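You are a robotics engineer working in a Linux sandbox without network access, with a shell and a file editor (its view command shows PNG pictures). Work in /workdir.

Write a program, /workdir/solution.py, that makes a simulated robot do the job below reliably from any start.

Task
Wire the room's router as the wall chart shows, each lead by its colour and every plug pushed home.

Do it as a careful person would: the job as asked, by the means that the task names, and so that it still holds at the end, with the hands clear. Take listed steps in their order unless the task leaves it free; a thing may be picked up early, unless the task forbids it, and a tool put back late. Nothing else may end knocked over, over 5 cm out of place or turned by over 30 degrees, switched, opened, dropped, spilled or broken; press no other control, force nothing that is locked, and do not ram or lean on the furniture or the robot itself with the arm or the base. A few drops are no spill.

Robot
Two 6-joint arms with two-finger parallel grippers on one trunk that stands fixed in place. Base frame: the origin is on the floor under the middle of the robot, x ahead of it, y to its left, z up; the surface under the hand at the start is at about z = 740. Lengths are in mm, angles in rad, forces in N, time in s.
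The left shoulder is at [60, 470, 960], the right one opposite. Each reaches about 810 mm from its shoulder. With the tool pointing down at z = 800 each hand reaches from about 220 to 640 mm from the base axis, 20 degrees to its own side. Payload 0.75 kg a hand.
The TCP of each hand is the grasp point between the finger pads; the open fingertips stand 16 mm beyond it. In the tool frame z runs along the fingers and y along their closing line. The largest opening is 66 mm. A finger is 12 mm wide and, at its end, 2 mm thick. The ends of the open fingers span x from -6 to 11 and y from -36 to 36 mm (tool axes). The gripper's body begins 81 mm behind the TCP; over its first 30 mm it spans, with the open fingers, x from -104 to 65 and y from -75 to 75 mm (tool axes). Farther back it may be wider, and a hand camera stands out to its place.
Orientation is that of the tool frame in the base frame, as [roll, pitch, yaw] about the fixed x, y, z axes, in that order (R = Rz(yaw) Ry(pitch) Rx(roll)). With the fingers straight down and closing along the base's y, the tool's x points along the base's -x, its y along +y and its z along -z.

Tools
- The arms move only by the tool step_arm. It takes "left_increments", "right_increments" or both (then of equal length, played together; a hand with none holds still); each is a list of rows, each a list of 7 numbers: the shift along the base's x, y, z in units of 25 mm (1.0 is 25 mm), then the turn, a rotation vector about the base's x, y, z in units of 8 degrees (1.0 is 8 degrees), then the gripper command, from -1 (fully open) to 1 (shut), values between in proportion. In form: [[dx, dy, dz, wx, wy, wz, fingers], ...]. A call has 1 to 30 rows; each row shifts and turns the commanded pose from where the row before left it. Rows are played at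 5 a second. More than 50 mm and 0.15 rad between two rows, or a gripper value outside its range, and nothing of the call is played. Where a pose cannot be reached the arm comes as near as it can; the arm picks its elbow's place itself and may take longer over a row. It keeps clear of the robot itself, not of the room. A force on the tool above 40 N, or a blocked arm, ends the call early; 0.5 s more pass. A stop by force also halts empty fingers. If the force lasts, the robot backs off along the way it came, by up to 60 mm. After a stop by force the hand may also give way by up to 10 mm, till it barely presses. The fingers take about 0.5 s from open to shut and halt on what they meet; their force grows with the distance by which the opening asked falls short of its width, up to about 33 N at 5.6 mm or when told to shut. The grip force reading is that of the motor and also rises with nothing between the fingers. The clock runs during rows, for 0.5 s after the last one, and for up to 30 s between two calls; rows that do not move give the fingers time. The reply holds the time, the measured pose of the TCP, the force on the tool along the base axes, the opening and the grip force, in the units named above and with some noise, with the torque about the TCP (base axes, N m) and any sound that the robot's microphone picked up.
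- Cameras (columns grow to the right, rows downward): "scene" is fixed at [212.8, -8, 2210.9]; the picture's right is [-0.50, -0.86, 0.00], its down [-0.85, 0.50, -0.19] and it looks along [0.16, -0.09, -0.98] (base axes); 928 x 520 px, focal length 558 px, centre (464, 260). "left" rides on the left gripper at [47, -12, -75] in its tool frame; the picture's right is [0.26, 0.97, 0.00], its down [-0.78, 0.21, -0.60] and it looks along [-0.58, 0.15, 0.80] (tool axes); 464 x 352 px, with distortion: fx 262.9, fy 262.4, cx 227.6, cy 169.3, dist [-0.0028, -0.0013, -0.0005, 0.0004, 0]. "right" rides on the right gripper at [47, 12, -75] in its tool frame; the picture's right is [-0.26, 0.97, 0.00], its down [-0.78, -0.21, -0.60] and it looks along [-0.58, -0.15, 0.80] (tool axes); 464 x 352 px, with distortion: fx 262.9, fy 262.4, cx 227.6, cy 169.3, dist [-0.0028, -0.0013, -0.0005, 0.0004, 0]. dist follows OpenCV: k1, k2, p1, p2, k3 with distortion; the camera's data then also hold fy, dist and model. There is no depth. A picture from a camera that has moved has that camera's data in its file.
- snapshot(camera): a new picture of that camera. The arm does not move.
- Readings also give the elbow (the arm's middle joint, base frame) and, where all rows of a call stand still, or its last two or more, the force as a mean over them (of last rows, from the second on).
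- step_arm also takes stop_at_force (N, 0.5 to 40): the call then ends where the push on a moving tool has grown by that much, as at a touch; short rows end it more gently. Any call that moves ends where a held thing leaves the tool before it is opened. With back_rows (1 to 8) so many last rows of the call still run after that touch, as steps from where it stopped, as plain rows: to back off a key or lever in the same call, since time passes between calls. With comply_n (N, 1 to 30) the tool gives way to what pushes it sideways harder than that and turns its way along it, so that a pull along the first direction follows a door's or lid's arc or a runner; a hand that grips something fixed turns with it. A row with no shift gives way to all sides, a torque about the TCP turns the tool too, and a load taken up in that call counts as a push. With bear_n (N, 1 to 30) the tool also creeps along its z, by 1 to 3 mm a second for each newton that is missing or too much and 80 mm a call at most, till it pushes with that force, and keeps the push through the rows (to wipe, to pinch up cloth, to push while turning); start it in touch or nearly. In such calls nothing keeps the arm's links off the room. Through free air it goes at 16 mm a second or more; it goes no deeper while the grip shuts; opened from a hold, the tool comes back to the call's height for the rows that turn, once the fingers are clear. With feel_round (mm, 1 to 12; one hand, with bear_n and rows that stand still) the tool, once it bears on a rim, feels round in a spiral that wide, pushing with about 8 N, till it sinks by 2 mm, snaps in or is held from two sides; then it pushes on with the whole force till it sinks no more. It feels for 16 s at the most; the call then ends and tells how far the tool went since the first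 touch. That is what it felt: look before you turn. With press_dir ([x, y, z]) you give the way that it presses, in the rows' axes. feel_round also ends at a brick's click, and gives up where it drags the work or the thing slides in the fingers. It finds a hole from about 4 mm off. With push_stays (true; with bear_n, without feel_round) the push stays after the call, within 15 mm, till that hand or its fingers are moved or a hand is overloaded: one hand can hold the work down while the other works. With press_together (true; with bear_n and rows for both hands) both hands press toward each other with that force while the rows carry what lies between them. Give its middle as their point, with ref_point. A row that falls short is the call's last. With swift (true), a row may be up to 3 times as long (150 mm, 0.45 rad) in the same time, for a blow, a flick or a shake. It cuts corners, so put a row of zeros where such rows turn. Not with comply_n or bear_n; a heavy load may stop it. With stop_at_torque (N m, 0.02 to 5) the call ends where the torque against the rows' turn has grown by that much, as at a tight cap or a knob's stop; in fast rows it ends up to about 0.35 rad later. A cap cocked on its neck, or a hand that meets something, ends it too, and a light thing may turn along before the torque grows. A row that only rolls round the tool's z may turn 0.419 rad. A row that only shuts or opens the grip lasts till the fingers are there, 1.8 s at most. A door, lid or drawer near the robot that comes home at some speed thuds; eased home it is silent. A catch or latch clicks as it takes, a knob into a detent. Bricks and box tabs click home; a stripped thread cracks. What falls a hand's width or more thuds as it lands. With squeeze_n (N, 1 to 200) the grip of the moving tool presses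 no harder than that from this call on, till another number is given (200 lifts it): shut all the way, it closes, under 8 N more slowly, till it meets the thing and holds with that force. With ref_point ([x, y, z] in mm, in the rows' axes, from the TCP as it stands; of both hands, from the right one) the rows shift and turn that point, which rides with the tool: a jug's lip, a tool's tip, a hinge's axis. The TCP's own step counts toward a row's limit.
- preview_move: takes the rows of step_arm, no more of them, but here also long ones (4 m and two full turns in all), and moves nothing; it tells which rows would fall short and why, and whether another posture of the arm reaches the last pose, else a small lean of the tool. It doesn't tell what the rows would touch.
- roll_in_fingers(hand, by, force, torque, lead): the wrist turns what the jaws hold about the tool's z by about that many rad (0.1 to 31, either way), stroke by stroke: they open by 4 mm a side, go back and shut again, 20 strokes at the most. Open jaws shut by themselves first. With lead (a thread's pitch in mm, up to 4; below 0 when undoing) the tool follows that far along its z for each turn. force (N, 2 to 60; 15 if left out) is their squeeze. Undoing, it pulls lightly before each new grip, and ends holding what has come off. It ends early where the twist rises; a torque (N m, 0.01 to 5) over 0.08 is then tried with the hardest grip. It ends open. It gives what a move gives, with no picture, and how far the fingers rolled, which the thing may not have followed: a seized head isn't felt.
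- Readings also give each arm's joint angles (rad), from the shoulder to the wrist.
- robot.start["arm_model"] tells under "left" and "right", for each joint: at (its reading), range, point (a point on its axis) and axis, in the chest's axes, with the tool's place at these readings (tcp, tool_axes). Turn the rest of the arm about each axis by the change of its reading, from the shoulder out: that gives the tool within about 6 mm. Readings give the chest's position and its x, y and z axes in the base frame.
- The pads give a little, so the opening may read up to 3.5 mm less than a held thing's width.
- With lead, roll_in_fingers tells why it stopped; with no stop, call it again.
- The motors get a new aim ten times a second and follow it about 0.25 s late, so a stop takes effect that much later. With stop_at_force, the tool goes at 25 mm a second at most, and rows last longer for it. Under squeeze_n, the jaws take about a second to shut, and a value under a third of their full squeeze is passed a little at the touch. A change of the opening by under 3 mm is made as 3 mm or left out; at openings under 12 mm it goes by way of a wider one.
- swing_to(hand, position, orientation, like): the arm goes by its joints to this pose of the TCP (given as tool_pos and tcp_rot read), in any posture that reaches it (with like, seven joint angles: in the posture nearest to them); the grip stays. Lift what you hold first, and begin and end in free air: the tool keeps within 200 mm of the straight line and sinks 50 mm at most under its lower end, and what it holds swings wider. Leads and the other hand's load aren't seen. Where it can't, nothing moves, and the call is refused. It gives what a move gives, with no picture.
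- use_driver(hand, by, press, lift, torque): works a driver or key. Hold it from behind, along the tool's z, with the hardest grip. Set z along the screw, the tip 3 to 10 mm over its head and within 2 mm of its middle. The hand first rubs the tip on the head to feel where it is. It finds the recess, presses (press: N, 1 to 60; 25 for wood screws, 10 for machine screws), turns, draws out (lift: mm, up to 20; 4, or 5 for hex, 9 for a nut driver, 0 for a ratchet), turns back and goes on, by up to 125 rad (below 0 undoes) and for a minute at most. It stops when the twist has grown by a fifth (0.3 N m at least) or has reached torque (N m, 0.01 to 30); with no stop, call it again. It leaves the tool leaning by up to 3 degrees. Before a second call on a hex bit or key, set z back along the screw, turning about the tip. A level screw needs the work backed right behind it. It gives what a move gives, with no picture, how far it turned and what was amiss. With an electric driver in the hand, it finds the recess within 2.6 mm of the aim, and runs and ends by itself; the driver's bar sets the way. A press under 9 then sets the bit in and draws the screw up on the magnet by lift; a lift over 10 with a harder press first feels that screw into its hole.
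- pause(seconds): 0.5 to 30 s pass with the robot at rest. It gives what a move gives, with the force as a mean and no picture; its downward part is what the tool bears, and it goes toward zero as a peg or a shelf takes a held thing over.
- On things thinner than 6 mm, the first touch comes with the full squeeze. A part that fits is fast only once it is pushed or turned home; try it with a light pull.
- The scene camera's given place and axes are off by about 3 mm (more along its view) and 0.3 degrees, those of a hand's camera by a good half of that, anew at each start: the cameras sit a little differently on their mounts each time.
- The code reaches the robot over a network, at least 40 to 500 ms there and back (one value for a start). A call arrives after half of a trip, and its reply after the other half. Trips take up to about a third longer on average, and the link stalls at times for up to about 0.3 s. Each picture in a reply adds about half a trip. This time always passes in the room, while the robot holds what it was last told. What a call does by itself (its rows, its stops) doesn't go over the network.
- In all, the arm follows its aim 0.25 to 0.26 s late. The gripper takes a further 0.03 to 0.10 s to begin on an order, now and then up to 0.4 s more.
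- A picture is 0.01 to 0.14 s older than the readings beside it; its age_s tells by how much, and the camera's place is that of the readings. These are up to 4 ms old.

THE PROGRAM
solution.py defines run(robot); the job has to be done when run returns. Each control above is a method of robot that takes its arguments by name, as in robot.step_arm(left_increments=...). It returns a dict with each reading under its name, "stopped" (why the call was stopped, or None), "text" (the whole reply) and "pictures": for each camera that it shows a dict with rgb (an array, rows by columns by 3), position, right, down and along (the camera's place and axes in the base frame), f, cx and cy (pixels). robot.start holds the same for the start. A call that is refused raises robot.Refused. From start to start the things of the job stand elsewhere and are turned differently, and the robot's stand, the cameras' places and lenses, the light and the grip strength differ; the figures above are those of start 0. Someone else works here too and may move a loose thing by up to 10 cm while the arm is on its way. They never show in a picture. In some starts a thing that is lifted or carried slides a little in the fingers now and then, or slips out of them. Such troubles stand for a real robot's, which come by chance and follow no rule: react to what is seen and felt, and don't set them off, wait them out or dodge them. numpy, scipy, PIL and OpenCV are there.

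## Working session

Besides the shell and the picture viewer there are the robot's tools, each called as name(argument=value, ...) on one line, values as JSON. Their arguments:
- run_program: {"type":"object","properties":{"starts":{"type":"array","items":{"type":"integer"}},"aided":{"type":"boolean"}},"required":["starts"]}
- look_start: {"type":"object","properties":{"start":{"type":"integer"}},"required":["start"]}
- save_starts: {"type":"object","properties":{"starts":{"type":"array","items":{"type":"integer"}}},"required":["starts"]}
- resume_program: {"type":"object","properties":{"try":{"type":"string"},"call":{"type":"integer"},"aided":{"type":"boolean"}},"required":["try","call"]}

Start 0 reads:
time: 0.0
left_tool_pos: [351.7, -0.3, 972.6]
left_tcp_rot: [3.128, -0.011, 3.136]
left_ft_force: [1.1, -1.0, 0.6]
left_ft_torque: [0.04, 0.03, 0.0]
left_width: 66.0
left_gripper_force: 0.0
left_joint angles: [1.014, 0.833, 0.0, 0.557, 0.002, 1.772, 1.009]
left_elbow: [197.9, 248.2, 1118.1]
right_tool_pos: [361.3, -394.6, 1049.6]
right_tcp_rot: [-3.136, -0.012, -3.14]
right_ft_force: [-0.6, -0.7, 0.5]
right_ft_torque: [0.02, 0.01, 0.0]
right_width: 66.0
right_gripper_force: 0.1
right_joint angles: [0.246, -0.15, 0.0, 1.775, -0.002, 1.531, 0.244]
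right_elbow: [73.1, -467.1, 1266.0]
chest position: [-0.1, 0.1, 960.1]
chest axes: [[1.0, 0.0, 0.0], [0.0, 1.0, 0.0], [0.0, 0.0, 1.0]]
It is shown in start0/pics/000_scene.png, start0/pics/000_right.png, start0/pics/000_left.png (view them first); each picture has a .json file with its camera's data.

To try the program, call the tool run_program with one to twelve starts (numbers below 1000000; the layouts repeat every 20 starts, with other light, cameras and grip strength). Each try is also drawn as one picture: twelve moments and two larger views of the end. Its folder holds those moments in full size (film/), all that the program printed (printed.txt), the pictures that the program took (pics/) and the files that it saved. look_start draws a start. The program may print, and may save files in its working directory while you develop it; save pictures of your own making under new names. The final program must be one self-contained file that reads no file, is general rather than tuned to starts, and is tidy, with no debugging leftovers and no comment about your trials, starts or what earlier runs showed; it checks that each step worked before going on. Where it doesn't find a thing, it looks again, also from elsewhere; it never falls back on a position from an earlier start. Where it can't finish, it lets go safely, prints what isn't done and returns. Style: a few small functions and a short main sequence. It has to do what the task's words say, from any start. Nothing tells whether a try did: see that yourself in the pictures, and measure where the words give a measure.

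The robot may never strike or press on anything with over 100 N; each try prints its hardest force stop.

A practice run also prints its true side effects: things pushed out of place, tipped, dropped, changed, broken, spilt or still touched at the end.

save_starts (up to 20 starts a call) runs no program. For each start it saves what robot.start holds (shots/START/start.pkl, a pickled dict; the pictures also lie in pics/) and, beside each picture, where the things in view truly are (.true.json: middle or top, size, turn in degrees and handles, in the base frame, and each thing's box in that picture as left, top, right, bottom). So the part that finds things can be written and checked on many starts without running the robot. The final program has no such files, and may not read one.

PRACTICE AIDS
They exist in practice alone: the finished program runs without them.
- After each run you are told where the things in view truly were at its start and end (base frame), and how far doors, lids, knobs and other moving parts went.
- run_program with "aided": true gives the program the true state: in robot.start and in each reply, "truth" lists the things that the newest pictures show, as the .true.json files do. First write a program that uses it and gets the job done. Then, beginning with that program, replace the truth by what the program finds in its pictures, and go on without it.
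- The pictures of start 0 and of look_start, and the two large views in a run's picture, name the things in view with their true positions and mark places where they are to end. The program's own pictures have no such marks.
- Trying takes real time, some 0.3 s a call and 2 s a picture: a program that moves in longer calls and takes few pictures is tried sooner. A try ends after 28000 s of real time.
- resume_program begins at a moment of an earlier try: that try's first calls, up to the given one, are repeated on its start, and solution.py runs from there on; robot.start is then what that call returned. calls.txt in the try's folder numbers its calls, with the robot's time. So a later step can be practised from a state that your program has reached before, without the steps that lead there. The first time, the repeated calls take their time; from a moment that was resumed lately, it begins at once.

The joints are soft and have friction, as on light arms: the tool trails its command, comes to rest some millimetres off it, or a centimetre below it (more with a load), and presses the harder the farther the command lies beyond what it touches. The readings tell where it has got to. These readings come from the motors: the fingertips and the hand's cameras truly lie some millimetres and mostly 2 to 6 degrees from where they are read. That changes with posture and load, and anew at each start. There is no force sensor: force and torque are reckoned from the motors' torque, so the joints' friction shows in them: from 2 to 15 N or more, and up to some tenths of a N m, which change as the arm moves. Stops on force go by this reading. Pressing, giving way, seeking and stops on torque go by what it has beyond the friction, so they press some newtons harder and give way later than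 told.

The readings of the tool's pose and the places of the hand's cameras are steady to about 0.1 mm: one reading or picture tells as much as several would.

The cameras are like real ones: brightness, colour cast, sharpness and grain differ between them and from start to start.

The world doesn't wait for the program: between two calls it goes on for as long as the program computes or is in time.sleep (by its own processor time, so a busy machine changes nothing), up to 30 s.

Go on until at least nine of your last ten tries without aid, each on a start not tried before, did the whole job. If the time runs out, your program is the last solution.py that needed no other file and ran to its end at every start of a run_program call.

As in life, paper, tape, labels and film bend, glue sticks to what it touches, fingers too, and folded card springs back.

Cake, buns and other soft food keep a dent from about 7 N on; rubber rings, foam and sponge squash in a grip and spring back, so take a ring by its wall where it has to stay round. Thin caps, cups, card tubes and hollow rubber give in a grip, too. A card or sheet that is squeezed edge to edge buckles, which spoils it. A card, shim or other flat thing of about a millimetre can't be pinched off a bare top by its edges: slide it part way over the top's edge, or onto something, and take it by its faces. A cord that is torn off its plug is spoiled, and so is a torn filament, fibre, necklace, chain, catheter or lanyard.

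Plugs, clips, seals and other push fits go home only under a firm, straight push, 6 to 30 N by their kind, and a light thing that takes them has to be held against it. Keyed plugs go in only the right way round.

```bash
cd /workdir; ls -laR . | head -50; cat start0/pics/*.json; nproc; free -g; python3 -c "import cv2, scipy, numpy; print(cv2.__version__, scipy.__version__, numpy.__version__)"
```

```text
.:
total 16
drwxr-xr-x  4 agent agent 4096 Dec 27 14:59 .
drwxr-xr-x 22 root  root  4096 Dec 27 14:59 ..
drwxr-xr-x  2 agent agent 4096 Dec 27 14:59 pics
drwxr-xr-x  3 agent agent 4096 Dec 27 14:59 start0

./pics:
total 8
drwxr-xr-x 2 agent agent 4096 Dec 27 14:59 .
drwxr-xr-x 4 agent agent 4096 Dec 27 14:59 ..

./start0:
total 12
drwxr-xr-x 3 agent agent 4096 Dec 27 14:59 .
drwxr-xr-x 4 agent agent 4096 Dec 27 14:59 ..
drwxr-xr-x 2 agent agent 4096 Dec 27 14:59 pics

./start0/pics:
total 1160
drwxr-xr-x 2 agent agent   4096 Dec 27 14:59 .
drwxr-xr-x 3 agent agent   4096 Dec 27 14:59 ..
-rw-r--r-- 1 agent agent    276 Jan  1  1970 000_left.json
-rw-r--r-- 1 agent agent 241699 Jan  1  1970 000_left.png
-rw-r--r-- 1 agent agent    276 Jan  1  1970 000_right.json
-rw-r--r-- 1 agent agent 228570 Jan  1  1970 000_right.png
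-rw-r--r-- 1 agent agent    195 Jan  1  1970 000_scene.json
-rw-r--r-- 1 agent agent 691648 Jan  1  1970 000_scene.png
{"position": [306.4, -13.6, 1049.3], "right": [-0.2492, 0.9683, 0.0167], "down": [0.7835, 0.1915, 0.5911], "along": [0.5691, 0.1604, -0.8064], "f": 262.9, "cx": 227.6, "cy": 169.3, "fy": 262.4, "dist": [-0.0028, -0.0013, -0.0005, 0.0004, 0], "model": "radial", "age_s": 0.108}{"position": [314.9, -382.2, 1126.2], "right": [0.2557, 0.9668, -0.0075], "down": [0.7831, -0.2025, 0.588], "along": [0.5669, -0.1563, -0.8089], "f": 262.9, "cx": 227.6, "cy": 169.3, "fy": 262.4, "dist": [-0.0028, -0.0013, -0.0005, 0.0004, 0], "model": "radial", "age_s": 0.1}{"position": [212.8, -8.0, 2210.9], "right": [-0.5049, -0.8632, 0.0], "down": [-0.8479, 0.496, -0.1875], "along": [0.1618, -0.0947, -0.9823], "f": 558.4, "cx": 464.0, "cy": 260.0, "age_s": 0.116}2
               total        used        free      shared  buff/cache   available
Mem:               3           0           3           0           0           3
Swap:              0           0           0
4.12.0 1.16.1 2.3.5
```

View /workdir/start0/pics/000_scene.png

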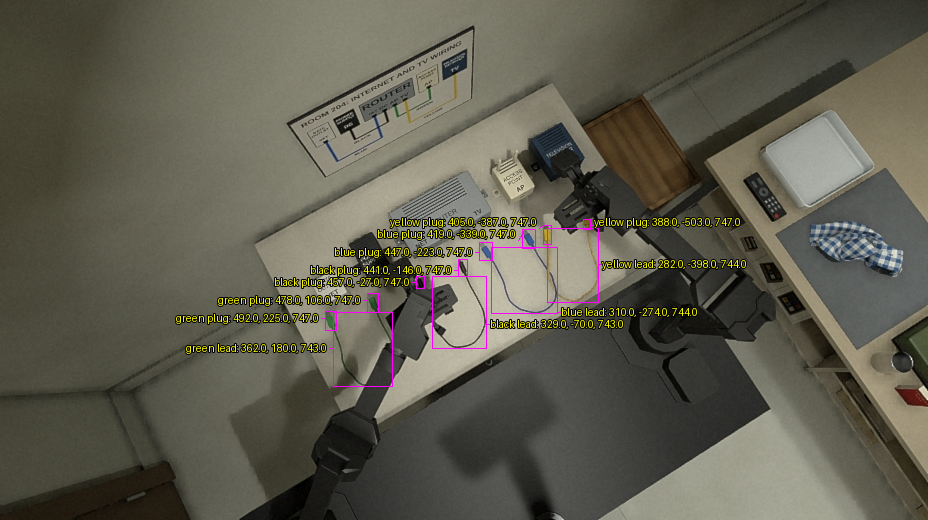

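View /workdir/start0/pics/000_right.png

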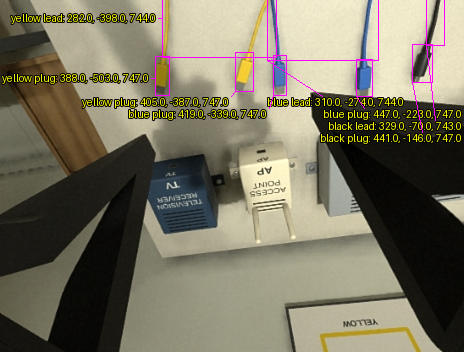

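View /workdir/start0/pics/000_left.png

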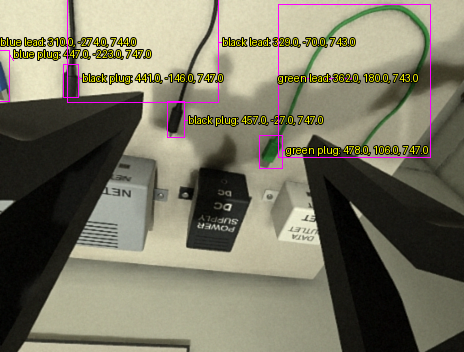

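save_starts(starts=[0,1,2,3,4,5,6,7,8,9,10,11,12,13,14,15,16,17,18,19])

```text
shots/0: start.pkl, pics/000_scene.true.json, pics/000_right.true.json, pics/000_left.true.json
shots/1: start.pkl, pics/000_scene.true.json, pics/000_right.true.json, pics/000_left.true.json
shots/2: start.pkl, pics/000_scene.true.json, pics/000_right.true.json, pics/000_left.true.json
shots/3: start.pkl, pics/000_scene.true.json, pics/000_right.true.json, pics/000_left.true.json
shots/4: start.pkl, pics/000_scene.true.json, pics/000_right.true.json, pics/000_left.true.json
shots/5: start.pkl, pics/000_scene.true.json, pics/000_right.true.json, pics/000_left.true.json
shots/6: start.pkl, pics/000_scene.true.json, pics/000_right.true.json, pics/000_left.true.json
shots/7: start.pkl, pics/000_scene.true.json, pics/000_right.true.json, pics/000_left.true.json
shots/8: start.pkl, pics/000_scene.true.json, pics/000_right.true.json, pics/000_left.true.json
shots/9: start.pkl, pics/000_scene.true.json, pics/000_right.true.json, pics/000_left.true.json
shots/10: start.pkl, pics/000_scene.true.json, pics/000_right.true.json, pics/000_left.true.json
shots/11: start.pkl, pics/000_scene.true.json, pics/000_right.true.json, pics/000_left.true.json
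shots/12: start.pkl, pics/000_scene.true.json, pics/000_right.true.json, pics/000_left.true.json
shots/13: start.pkl, pics/000_scene.true.json, pics/000_right.true.json, pics/000_left.true.json
shots/14: start.pkl, pics/000_scene.true.json, pics/000_right.true.json, pics/000_left.true.json
shots/15: start.pkl, pics/000_scene.true.json, pics/000_right.true.json, pics/000_left.true.json
shots/16: start.pkl, pics/000_scene.true.json, pics/000_right.true.json, pics/000_left.true.json
shots/17: start.pkl, pics/000_scene.true.json, pics/000_right.true.json, pics/000_left.true.json
shots/18: start.pkl, pics/000_scene.true.json, pics/000_right.true.json, pics/000_left.true.json
shots/19: start.pkl, pics/000_scene.true.json, pics/000_right.true.json, pics/000_left.true.json
```

```bash
cd /workdir; ls -R shots/0; cat shots/0/pics/000_scene.true.json; echo; python3 -c "
import pickle
d=pickle.load(open('shots/0/start.pkl','rb'))
for k,v in d.items():
    if k=='pictures':
        for c,p in v.items(): print(c,{a:(b if a!='rgb' else b.shape) for a,b in p.items()})
    else: print(k,':',v)
"; pip list 2>/dev/null
```

```text
shots/0:
pics
start.pkl

shots/0/pics:
000_left.json
000_left.png
000_left.true.json
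000_right.json
000_right.png
000_right.true.json
000_scene.json
000_scene.png
000_scene.true.json
{"time_s": 0.0, "things": [{"name": "blue lead", "centre": [310.0, -274.0, 744.0], "corners": [[395.0, -338.0, 747.0], [422.0, -224.0, 747.0], [267.0, -223.0, 742.0], [244.0, -314.0, 748.0]], "top_z": 748.0, "box": [491, 247, 557, 313]}, {"name": "blue plug", "centre": [447.0, -223.0, 747.0], "size": [16.0, 14.0, 53.0], "yaw": -88.0, "tilt": 90, "foot_top_z": [740.0, 754.0], "box": [479, 242, 492, 260]}, {"name": "blue plug", "centre": [419.0, -339.0, 747.0], "size": [16.0, 14.0, 53.0], "yaw": -92.0, "tilt": 90, "foot_top_z": [740.0, 754.0], "box": [522, 229, 535, 248]}, {"name": "black lead", "centre": [329.0, -70.0, 743.0], "corners": [[419.0, -143.0, 747.0], [435.0, -24.0, 747.0], [276.0, -17.0, 742.0], [277.0, -116.0, 742.0]], "top_z": 747.0, "box": [432, 276, 486, 348]}, {"name": "black plug", "centre": [457.0, -27.0, 747.0], "size": [14.0, 14.0, 50.0], "yaw": -98.0, "tilt": 90, "foot_top_z": [740.0, 754.0], "box": [416, 276, 424, 288]}, {"name": "black plug", "centre": [441.0, -146.0, 747.0], "size": [14.0, 14.0, 50.0], "yaw": -98.0, "tilt": 90, "foot_top_z": [740.0, 754.0], "box": [458, 259, 467, 276]}, {"name": "green lead", "centre": [362.0, 180.0, 743.0], "corners": [[453.0, 109.0, 747.0], [468.0, 228.0, 747.0], [309.0, 232.0, 742.0], [302.0, 145.0, 742.0]], "top_z": 747.0, "box": [333, 312, 392, 386]}, {"name": "green plug", "centre": [492.0, 225.0, 747.0], "size": [16.0, 14.0, 53.0], "yaw": -97.0, "tilt": 90, "foot_top_z": [740.0, 754.0], "box": [325, 311, 336, 330]}, {"name": "green plug", "centre": [478.0, 106.0, 747.0], "size": [16.0, 14.0, 53.0], "yaw": -97.0, "tilt": 90, "foot_top_z": [740.0, 754.0], "box": [367, 293, 378, 312]}, {"name": "yellow lead", "centre":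 [282.0, -398.0, 744.0], "corners": [[366.0, -492.0, 747.0], [383.0, -377.0, 748.0], [239.0, -334.0, 742.0], [223.0, -428.0, 742.0]], "top_z": 748.0, "box": [547, 228, 598, 302]}, {"name": "yellow plug", "centre": [405.0, -387.0, 747.0], "size": [16.0, 14.0, 53.0], "yaw": -116.0, "tilt": 88, "foot_top_z": [740.0, 755.0], "box": [543, 225, 551, 244]}, {"name": "yellow plug", "centre": [388.0, -503.0, 747.0], "size": [16.0, 14.0, 53.0], "yaw": -115.0, "tilt": 90, "foot_top_z": [740.0, 754.0], "box": [583, 219, 590, 229]}]}
stopped : None
text : time: 0.0
left_tool_pos: [351.7, -0.3, 972.6]
left_tcp_rot: [3.128, -0.011, 3.136]
left_ft_force: [1.1, -1.0, 0.6]
left_ft_torque: [0.04, 0.03, 0.0]
left_width: 66.0
left_gripper_force: 0.0
left_joint angles: [1.014, 0.833, 0.0, 0.557, 0.002, 1.772, 1.009]
left_elbow: [197.9, 248.2, 1118.1]
right_tool_pos: [361.3, -394.6, 1049.6]
right_tcp_rot: [-3.136, -0.012, -3.14]
right_ft_force: [-0.6, -0.7, 0.5]
right_ft_torque: [0.02, 0.01, 0.0]
right_width: 66.0
right_gripper_force: 0.1
right_joint angles: [0.246, -0.15, 0.0, 1.775, -0.002, 1.531, 0.244]
right_elbow: [73.1, -467.1, 1266.0]
chest position: [-0.1, 0.1, 960.1]
chest axes: [[1.0, 0.0, 0.0], [0.0, 1.0, 0.0], [0.0, 0.0, 1.0]]
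time : 0.0
left_tool_pos : [351.7, -0.3, 972.6]
left_tcp_rot : [3.128, -0.011, 3.136]
left_ft_force : [1.1, -1.0, 0.6]
left_ft_torque : [0.04, 0.03, 0.0]
left_width : 66.0
left_gripper_force : 0.0
left_joint angles : [1.014, 0.833, 0.0, 0.557, 0.002, 1.772, 1.009]
left_elbow : [197.9, 248.2, 1118.1]
right_tool_pos : [361.3, -394.6, 1049.6]
right_tcp_rot : [-3.136, -0.012, -3.14]
right_ft_force : [-0.6, -0.7, 0.5]
right_ft_torque : [0.02, 0.01, 0.0]
right_width : 66.0
right_gripper_force : 0.1
right_joint angles : [0.246, -0.15, 0.0, 1.775, -0.002, 1.531, 0.244]
right_elbow : [73.1, -467.1, 1266.0]
chest position : [-0.1, 0.1, 960.1]
chest axes : [[1.0, 0.0, 0.0], [0.0, 1.0, 0.0], [0.0, 0.0, 1.0]]
scene {'position': array([ 212.8,   -8. , 2210.9]), 'right': array([-0.5049, -0.8632,  0.    ]), 'down': array([-0.8479,  0.496 , -0.1875]), 'along': array([ 0.1618, -0.0947, -0.9823]), 'f': 558.4, 'cx': 464.0, 'cy': 260.0, 'age_s': 0.116, 'rgb': (520, 928, 3)}
right {'position': array([ 314.9, -382.2, 1126.2]), 'right': array([ 0.2557,  0.9668, -0.0075]), 'down': array([ 0.7831, -0.2025,  0.588 ]), 'along': array([ 0.5669, -0.1563, -0.8089]), 'f': 262.9, 'cx': 227.6, 'cy': 169.3, 'fy': 262.4, 'dist': array([-0.0028, -0.0013, -0.0005,  0.0004,  0.    ]), 'model': 'radial', 'age_s': 0.1, 'rgb': (352, 464, 3)}
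left {'position': array([ 306.4,  -13.6, 1049.3]), 'right': array([-0.2492,  0.9683,  0.0167]), 'down': array([0.7835, 0.1915, 0.5911]), 'along': array([ 0.5691,  0.1604, -0.8064]), 'f': 262.9, 'cx': 227.6, 'cy': 169.3, 'fy': 262.4, 'dist': array([-0.0028, -0.0013, -0.0005,  0.0004,  0.    ]), 'model': 'radial', 'age_s': 0.108, 'rgb': (352, 464, 3)}
arm_model : {'left': {'at': [1.01491, 0.83182, 0.0, 0.55711, 0.00244, 1.77099, 1.00932], 'range': [[-3.05433, 3.05433], [-1.81514, 1.22173], [0.0, 0.0], [0.03491, 3.10669], [-3.05433, 3.05433], [-1.8326, 2.19911], [-3.05433, 3.05433]], 'point': [[60.0, 470.0, -48.0], [60.0, 470.0, 0.0], [60.0, 470.0, 0.0], [198.2, 247.6, 158.0], [302.0, 80.5, 194.2], [353.9, -3.1, 212.3], [352.7, -1.6, 107.5]], 'axis': [[0.0, 0.0, -1.0], [0.8494, 0.5277, 0.0], [0.0, 0.0, 0.0], [0.8494, 0.5277, 0.0], [-0.519, 0.8354, -0.1808], [0.8497, 0.5273, -0.0025], [0.0118, -0.0144, 0.9998]], 'slides': [False, False, False, False, False, False, False], 'tcp': [351.6, -0.2, 12.6], 'tool_axes': [[-0.9999, 0.0052, 0.0111], [0.0054, 0.9999, 0.0143], [-0.011, 0.0144, -0.9998]]}, 'right': {'at': [0.24644, -0.15062, 0.0, 1.77535, -0.0014, 1.53118, 0.24365], 'range': [[-3.05433, 3.05433], [-1.81514, 1.22173], [0.0, 0.0], [0.03491, 3.10669], [-3.05433, 3.05433], [-1.8326, 2.19911], [-3.05433, 3.05433]], 'point': [[60.0, -470.0, -48.1], [60.0, -470.0, 0.0], [60.0, -470.0, 0.0], [73.4, -466.6, 305.5], [267.1, -417.9, 294.8], [363.9, -393.6, 289.4], [362.5, -394.1, 184.6]], 'axis': [[0.0, 0.0, 1.0], [-0.2439, 0.9698, 0.0], [0.0, 0.0, 0.0], [-0.2439, 0.9698, 0.0], [0.9684, 0.2435, -0.0539], [-0.244, 0.9698, -0.0014], [-0.0135, -0.0048, -0.9999]], 'slides': [False, False, False, False, False, False, False], 'tcp': [361.3, -394.5, 89.7], 'tool_axes': [[-0.9999, -0.0019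, 0.0127], [-0.002, 1.0, -0.0048], [-0.0127, -0.0048, -0.9999]]}}
```

View /workdir/shots/0/pics/000_scene.png

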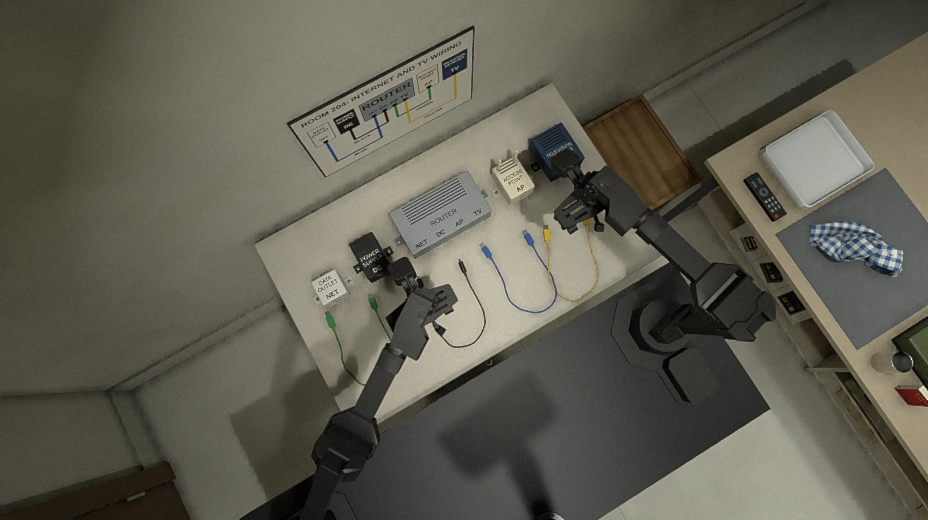

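```bash
cd /workdir; mkdir -p dev view; cat > dev/common.py <<'E'
import pickle, json, numpy as np, cv2
def load(s): return pickle.load(open(f'/workdir/shots/{s}/start.pkl','rb'))
def proj(c,P):
    d=np.asarray(P,float)-c['position']
    z=d@c['along']
    return np.stack([c['cx']+c['f']*(d@c['right'])/z, c['cy']+c.get('fy',c['f'])*(d@c['down'])/z],-1)
def rect(c,o,u,v,w,h,interp=cv2.INTER_CUBIC):
    X,Y=np.meshgrid(np.arange(w),np.arange(h))
    P=np.asarray(o,float)+X[...,None]*np.asarray(u,float)+Y[...,None]*np.asarray(v,float)
    p=proj(c,P).astype(np.float32)
    return cv2.remap(c['rgb'],p[...,0],p[...,1],interp)
def save(n,rgb): cv2.imwrite('/workdir/view/'+n,np.ascontiguousarray(rgb[...,::-1]))
E
cat > dev/v1.py <<'E'
from common import *
for g in range(5):
    ims=[]
    for s in range(g*4,g*4+4):
        d=load(s); im=d['scene']['rgb'].copy()
        cv2.putText(im,str(s),(10,30),0,1,(255,0,0),2)
        ims.append(im)
        print(s,d['scene']['position'],d['scene']['along'],d['scene']['f'],d['left_tool_pos'],d['right_tool_pos'],d['chest position'], d['left']['f'],d['right']['f'])
    save(f'sc{g}.png',np.vstack([np.hstack(ims[:2]),np.hstack(ims[2:])]))
E
cd dev; python3 v1.py
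```

```text
Traceback (most recent call last):
  File "/workdir/dev/v1.py", line 5, in <module>
    d=load(s); im=d['scene']['rgb'].copy()
                  ~^^^^^^^^^
KeyError: 'scene'
```

View /workdir/view/sc0.png

```text
The path /workdir/view/sc0.png does not exist. Please provide a valid path.
```

View /workdir/view/sc1.png

```text
The path /workdir/view/sc1.png does not exist. Please provide a valid path.
```

```bash
cd /workdir/dev; sed -i "s/d\['scene'\]/d['pictures']['scene']/g; s/d\['left'\]/d['pictures']['left']/; s/d\['right'\]/d['pictures']['right']/" v1.py; python3 v1.py
```

```text
0 [ 212.8   -8.  2210.9] [ 0.1618 -0.0947 -0.9823] 558.4 [351.7, -0.3, 972.6] [361.3, -394.6, 1049.6] [-0.1, 0.1, 960.1] 262.9 262.9
1 [ 142.5  785.6 1418.6] [ 0.397  -0.7313 -0.5546] 597.8 [369.5, 193.0, 1018.3] [342.4, -81.7, 1002.2] [0.0, 0.0, 960.0] 262.9 262.9
2 [ 309.4  486.2 1682.2] [ 0.1614 -0.5524 -0.8178] 550.6 [339.4, 95.2, 973.8] [353.4, -277.1, 1066.1] [-0.1, 0.1, 959.9] 262.9 262.9
3 [ 337.5  -28.6 1880.7] [ 0.0725  0.0129 -0.9973] 396.4 [342.1, 84.7, 974.4] [341.0, -241.2, 1066.5] [-0.2, 0.1, 960.1] 262.9 262.9
4 [ 113.2  926.4 1093.1] [ 0.3378 -0.9075 -0.2497] 682.7 [364.4, 203.2, 1011.3] [282.0, -61.6, 1055.5] [-0.1, 0.1, 960.0] 262.9 262.9
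5 [ 409.3  576.3 1660.9] [ 0.0716 -0.5628 -0.8235] 528.0 [339.0, 96.6, 1045.6] [329.9, -123.6, 1016.1] [0.1, -0.1, 960.0] 262.9 262.9
6 [ 219.1  924.7 1072.7] [ 0.2325 -0.9523 -0.1978] 714.3 [351.2, 226.6, 1069.3] [331.5, -121.9, 1036.3] [-0.1, -0.1, 959.9] 262.9 262.9
7 [ 212.2 -881.4 1428.4] [ 0.2222  0.7806 -0.5842] 553.9 [342.1, 84.7, 1037.0] [335.6, -248.1, 1092.3] [0.1, -0.2, 960.1] 262.9 262.9
8 [  86.1 -915.9 1103.5] [ 0.4562  0.8442 -0.2814] 633.9 [334.2, 113.2, 1040.5] [352.9, -222.5, 1010.4] [-0.1, -0.0, 960.0] 262.9 262.9
9 [ 249.  -963.6 1080.3] [ 0.2014  0.9598 -0.1954] 714.3 [339.3, 94.7, 1000.0] [349.0, -229.2, 1007.3] [0.2, 0.1, 960.1] 262.9 262.9
10 [ 128.  -745.5 1433.9] [ 0.422   0.6871 -0.5915] 543.4 [328.4, 127.7, 1012.8] [330.5, -123.3, 1047.3] [-0.1, 0.1, 960.0] 262.9 262.9
11 [ 234.7  871.1 1954.3] [ 0.1524 -0.5852 -0.7965] 714.3 [266.1, 112.8, 1079.6] [323.5, -139.8, 1023.0] [-0.0, -0.1, 960.0] 262.9 262.9
12 [ 241.8  830.3 1409.3] [ 0.194  -0.7905 -0.581 ] 547.0 [314.3, 162.7, 1093.1] [330.0, -124.2, 1029.8] [-0.1, -0.1, 960.1] 262.9 262.9
13 [ 231.6  706.2 1553.2] [ 0.2116 -0.7066 -0.6752] 554.7 [337.7, 101.5, 1036.5] [344.5, -235.8, 1090.5] [0.1, 0.0, 960.0] 262.9 262.9
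14 [ 197.9 -494.3 2137.6] [ 0.1671  0.3271 -0.9301] 699.2 [336.1, 106.7, 1047.7] [339.8, -242.4, 996.5] [-0.2, 0.1, 960.0] 262.9 262.9
15 [ 390.8  684.7 1489.5] [ 0.0318 -0.7343 -0.678 ] 526.7 [279.6, 71.9, 1063.3] [303.7, -180.4, 1079.4] [-0.0, 0.1, 960.0] 262.9 262.9
16 [ -61.2 -951.4 1120.3] [ 0.4861  0.8324 -0.2659] 714.3 [351.8, 8.0, 972.5] [309.3, -281.6, 1094.2] [0.1, -0.1, 960.0] 262.9 262.9
17 [ 167.7 -878.7 1109.1] [ 0.2881  0.9263 -0.2427] 714.3 [336.8, 103.5, 994.8] [328.7, -127.6, 994.6] [-0.1, -0.2, 960.0] 262.9 262.9
18 [ -306.9 -1403.8  1752.2] [ 0.4049  0.7633 -0.5034] 714.3 [341.4, 87.1, 974.0] [355.7, -217.1, 1056.5] [-0.1, 0.2, 960.0] 262.9 262.9
19 [ 281.9  -17.1 1890.6] [ 0.1441 -0.1095 -0.9835] 402.1 [352.0, 7.4, 973.1] [352.8, -358.5, 1056.6] [-0.1, -0.0, 959.9] 262.9 262.9
```

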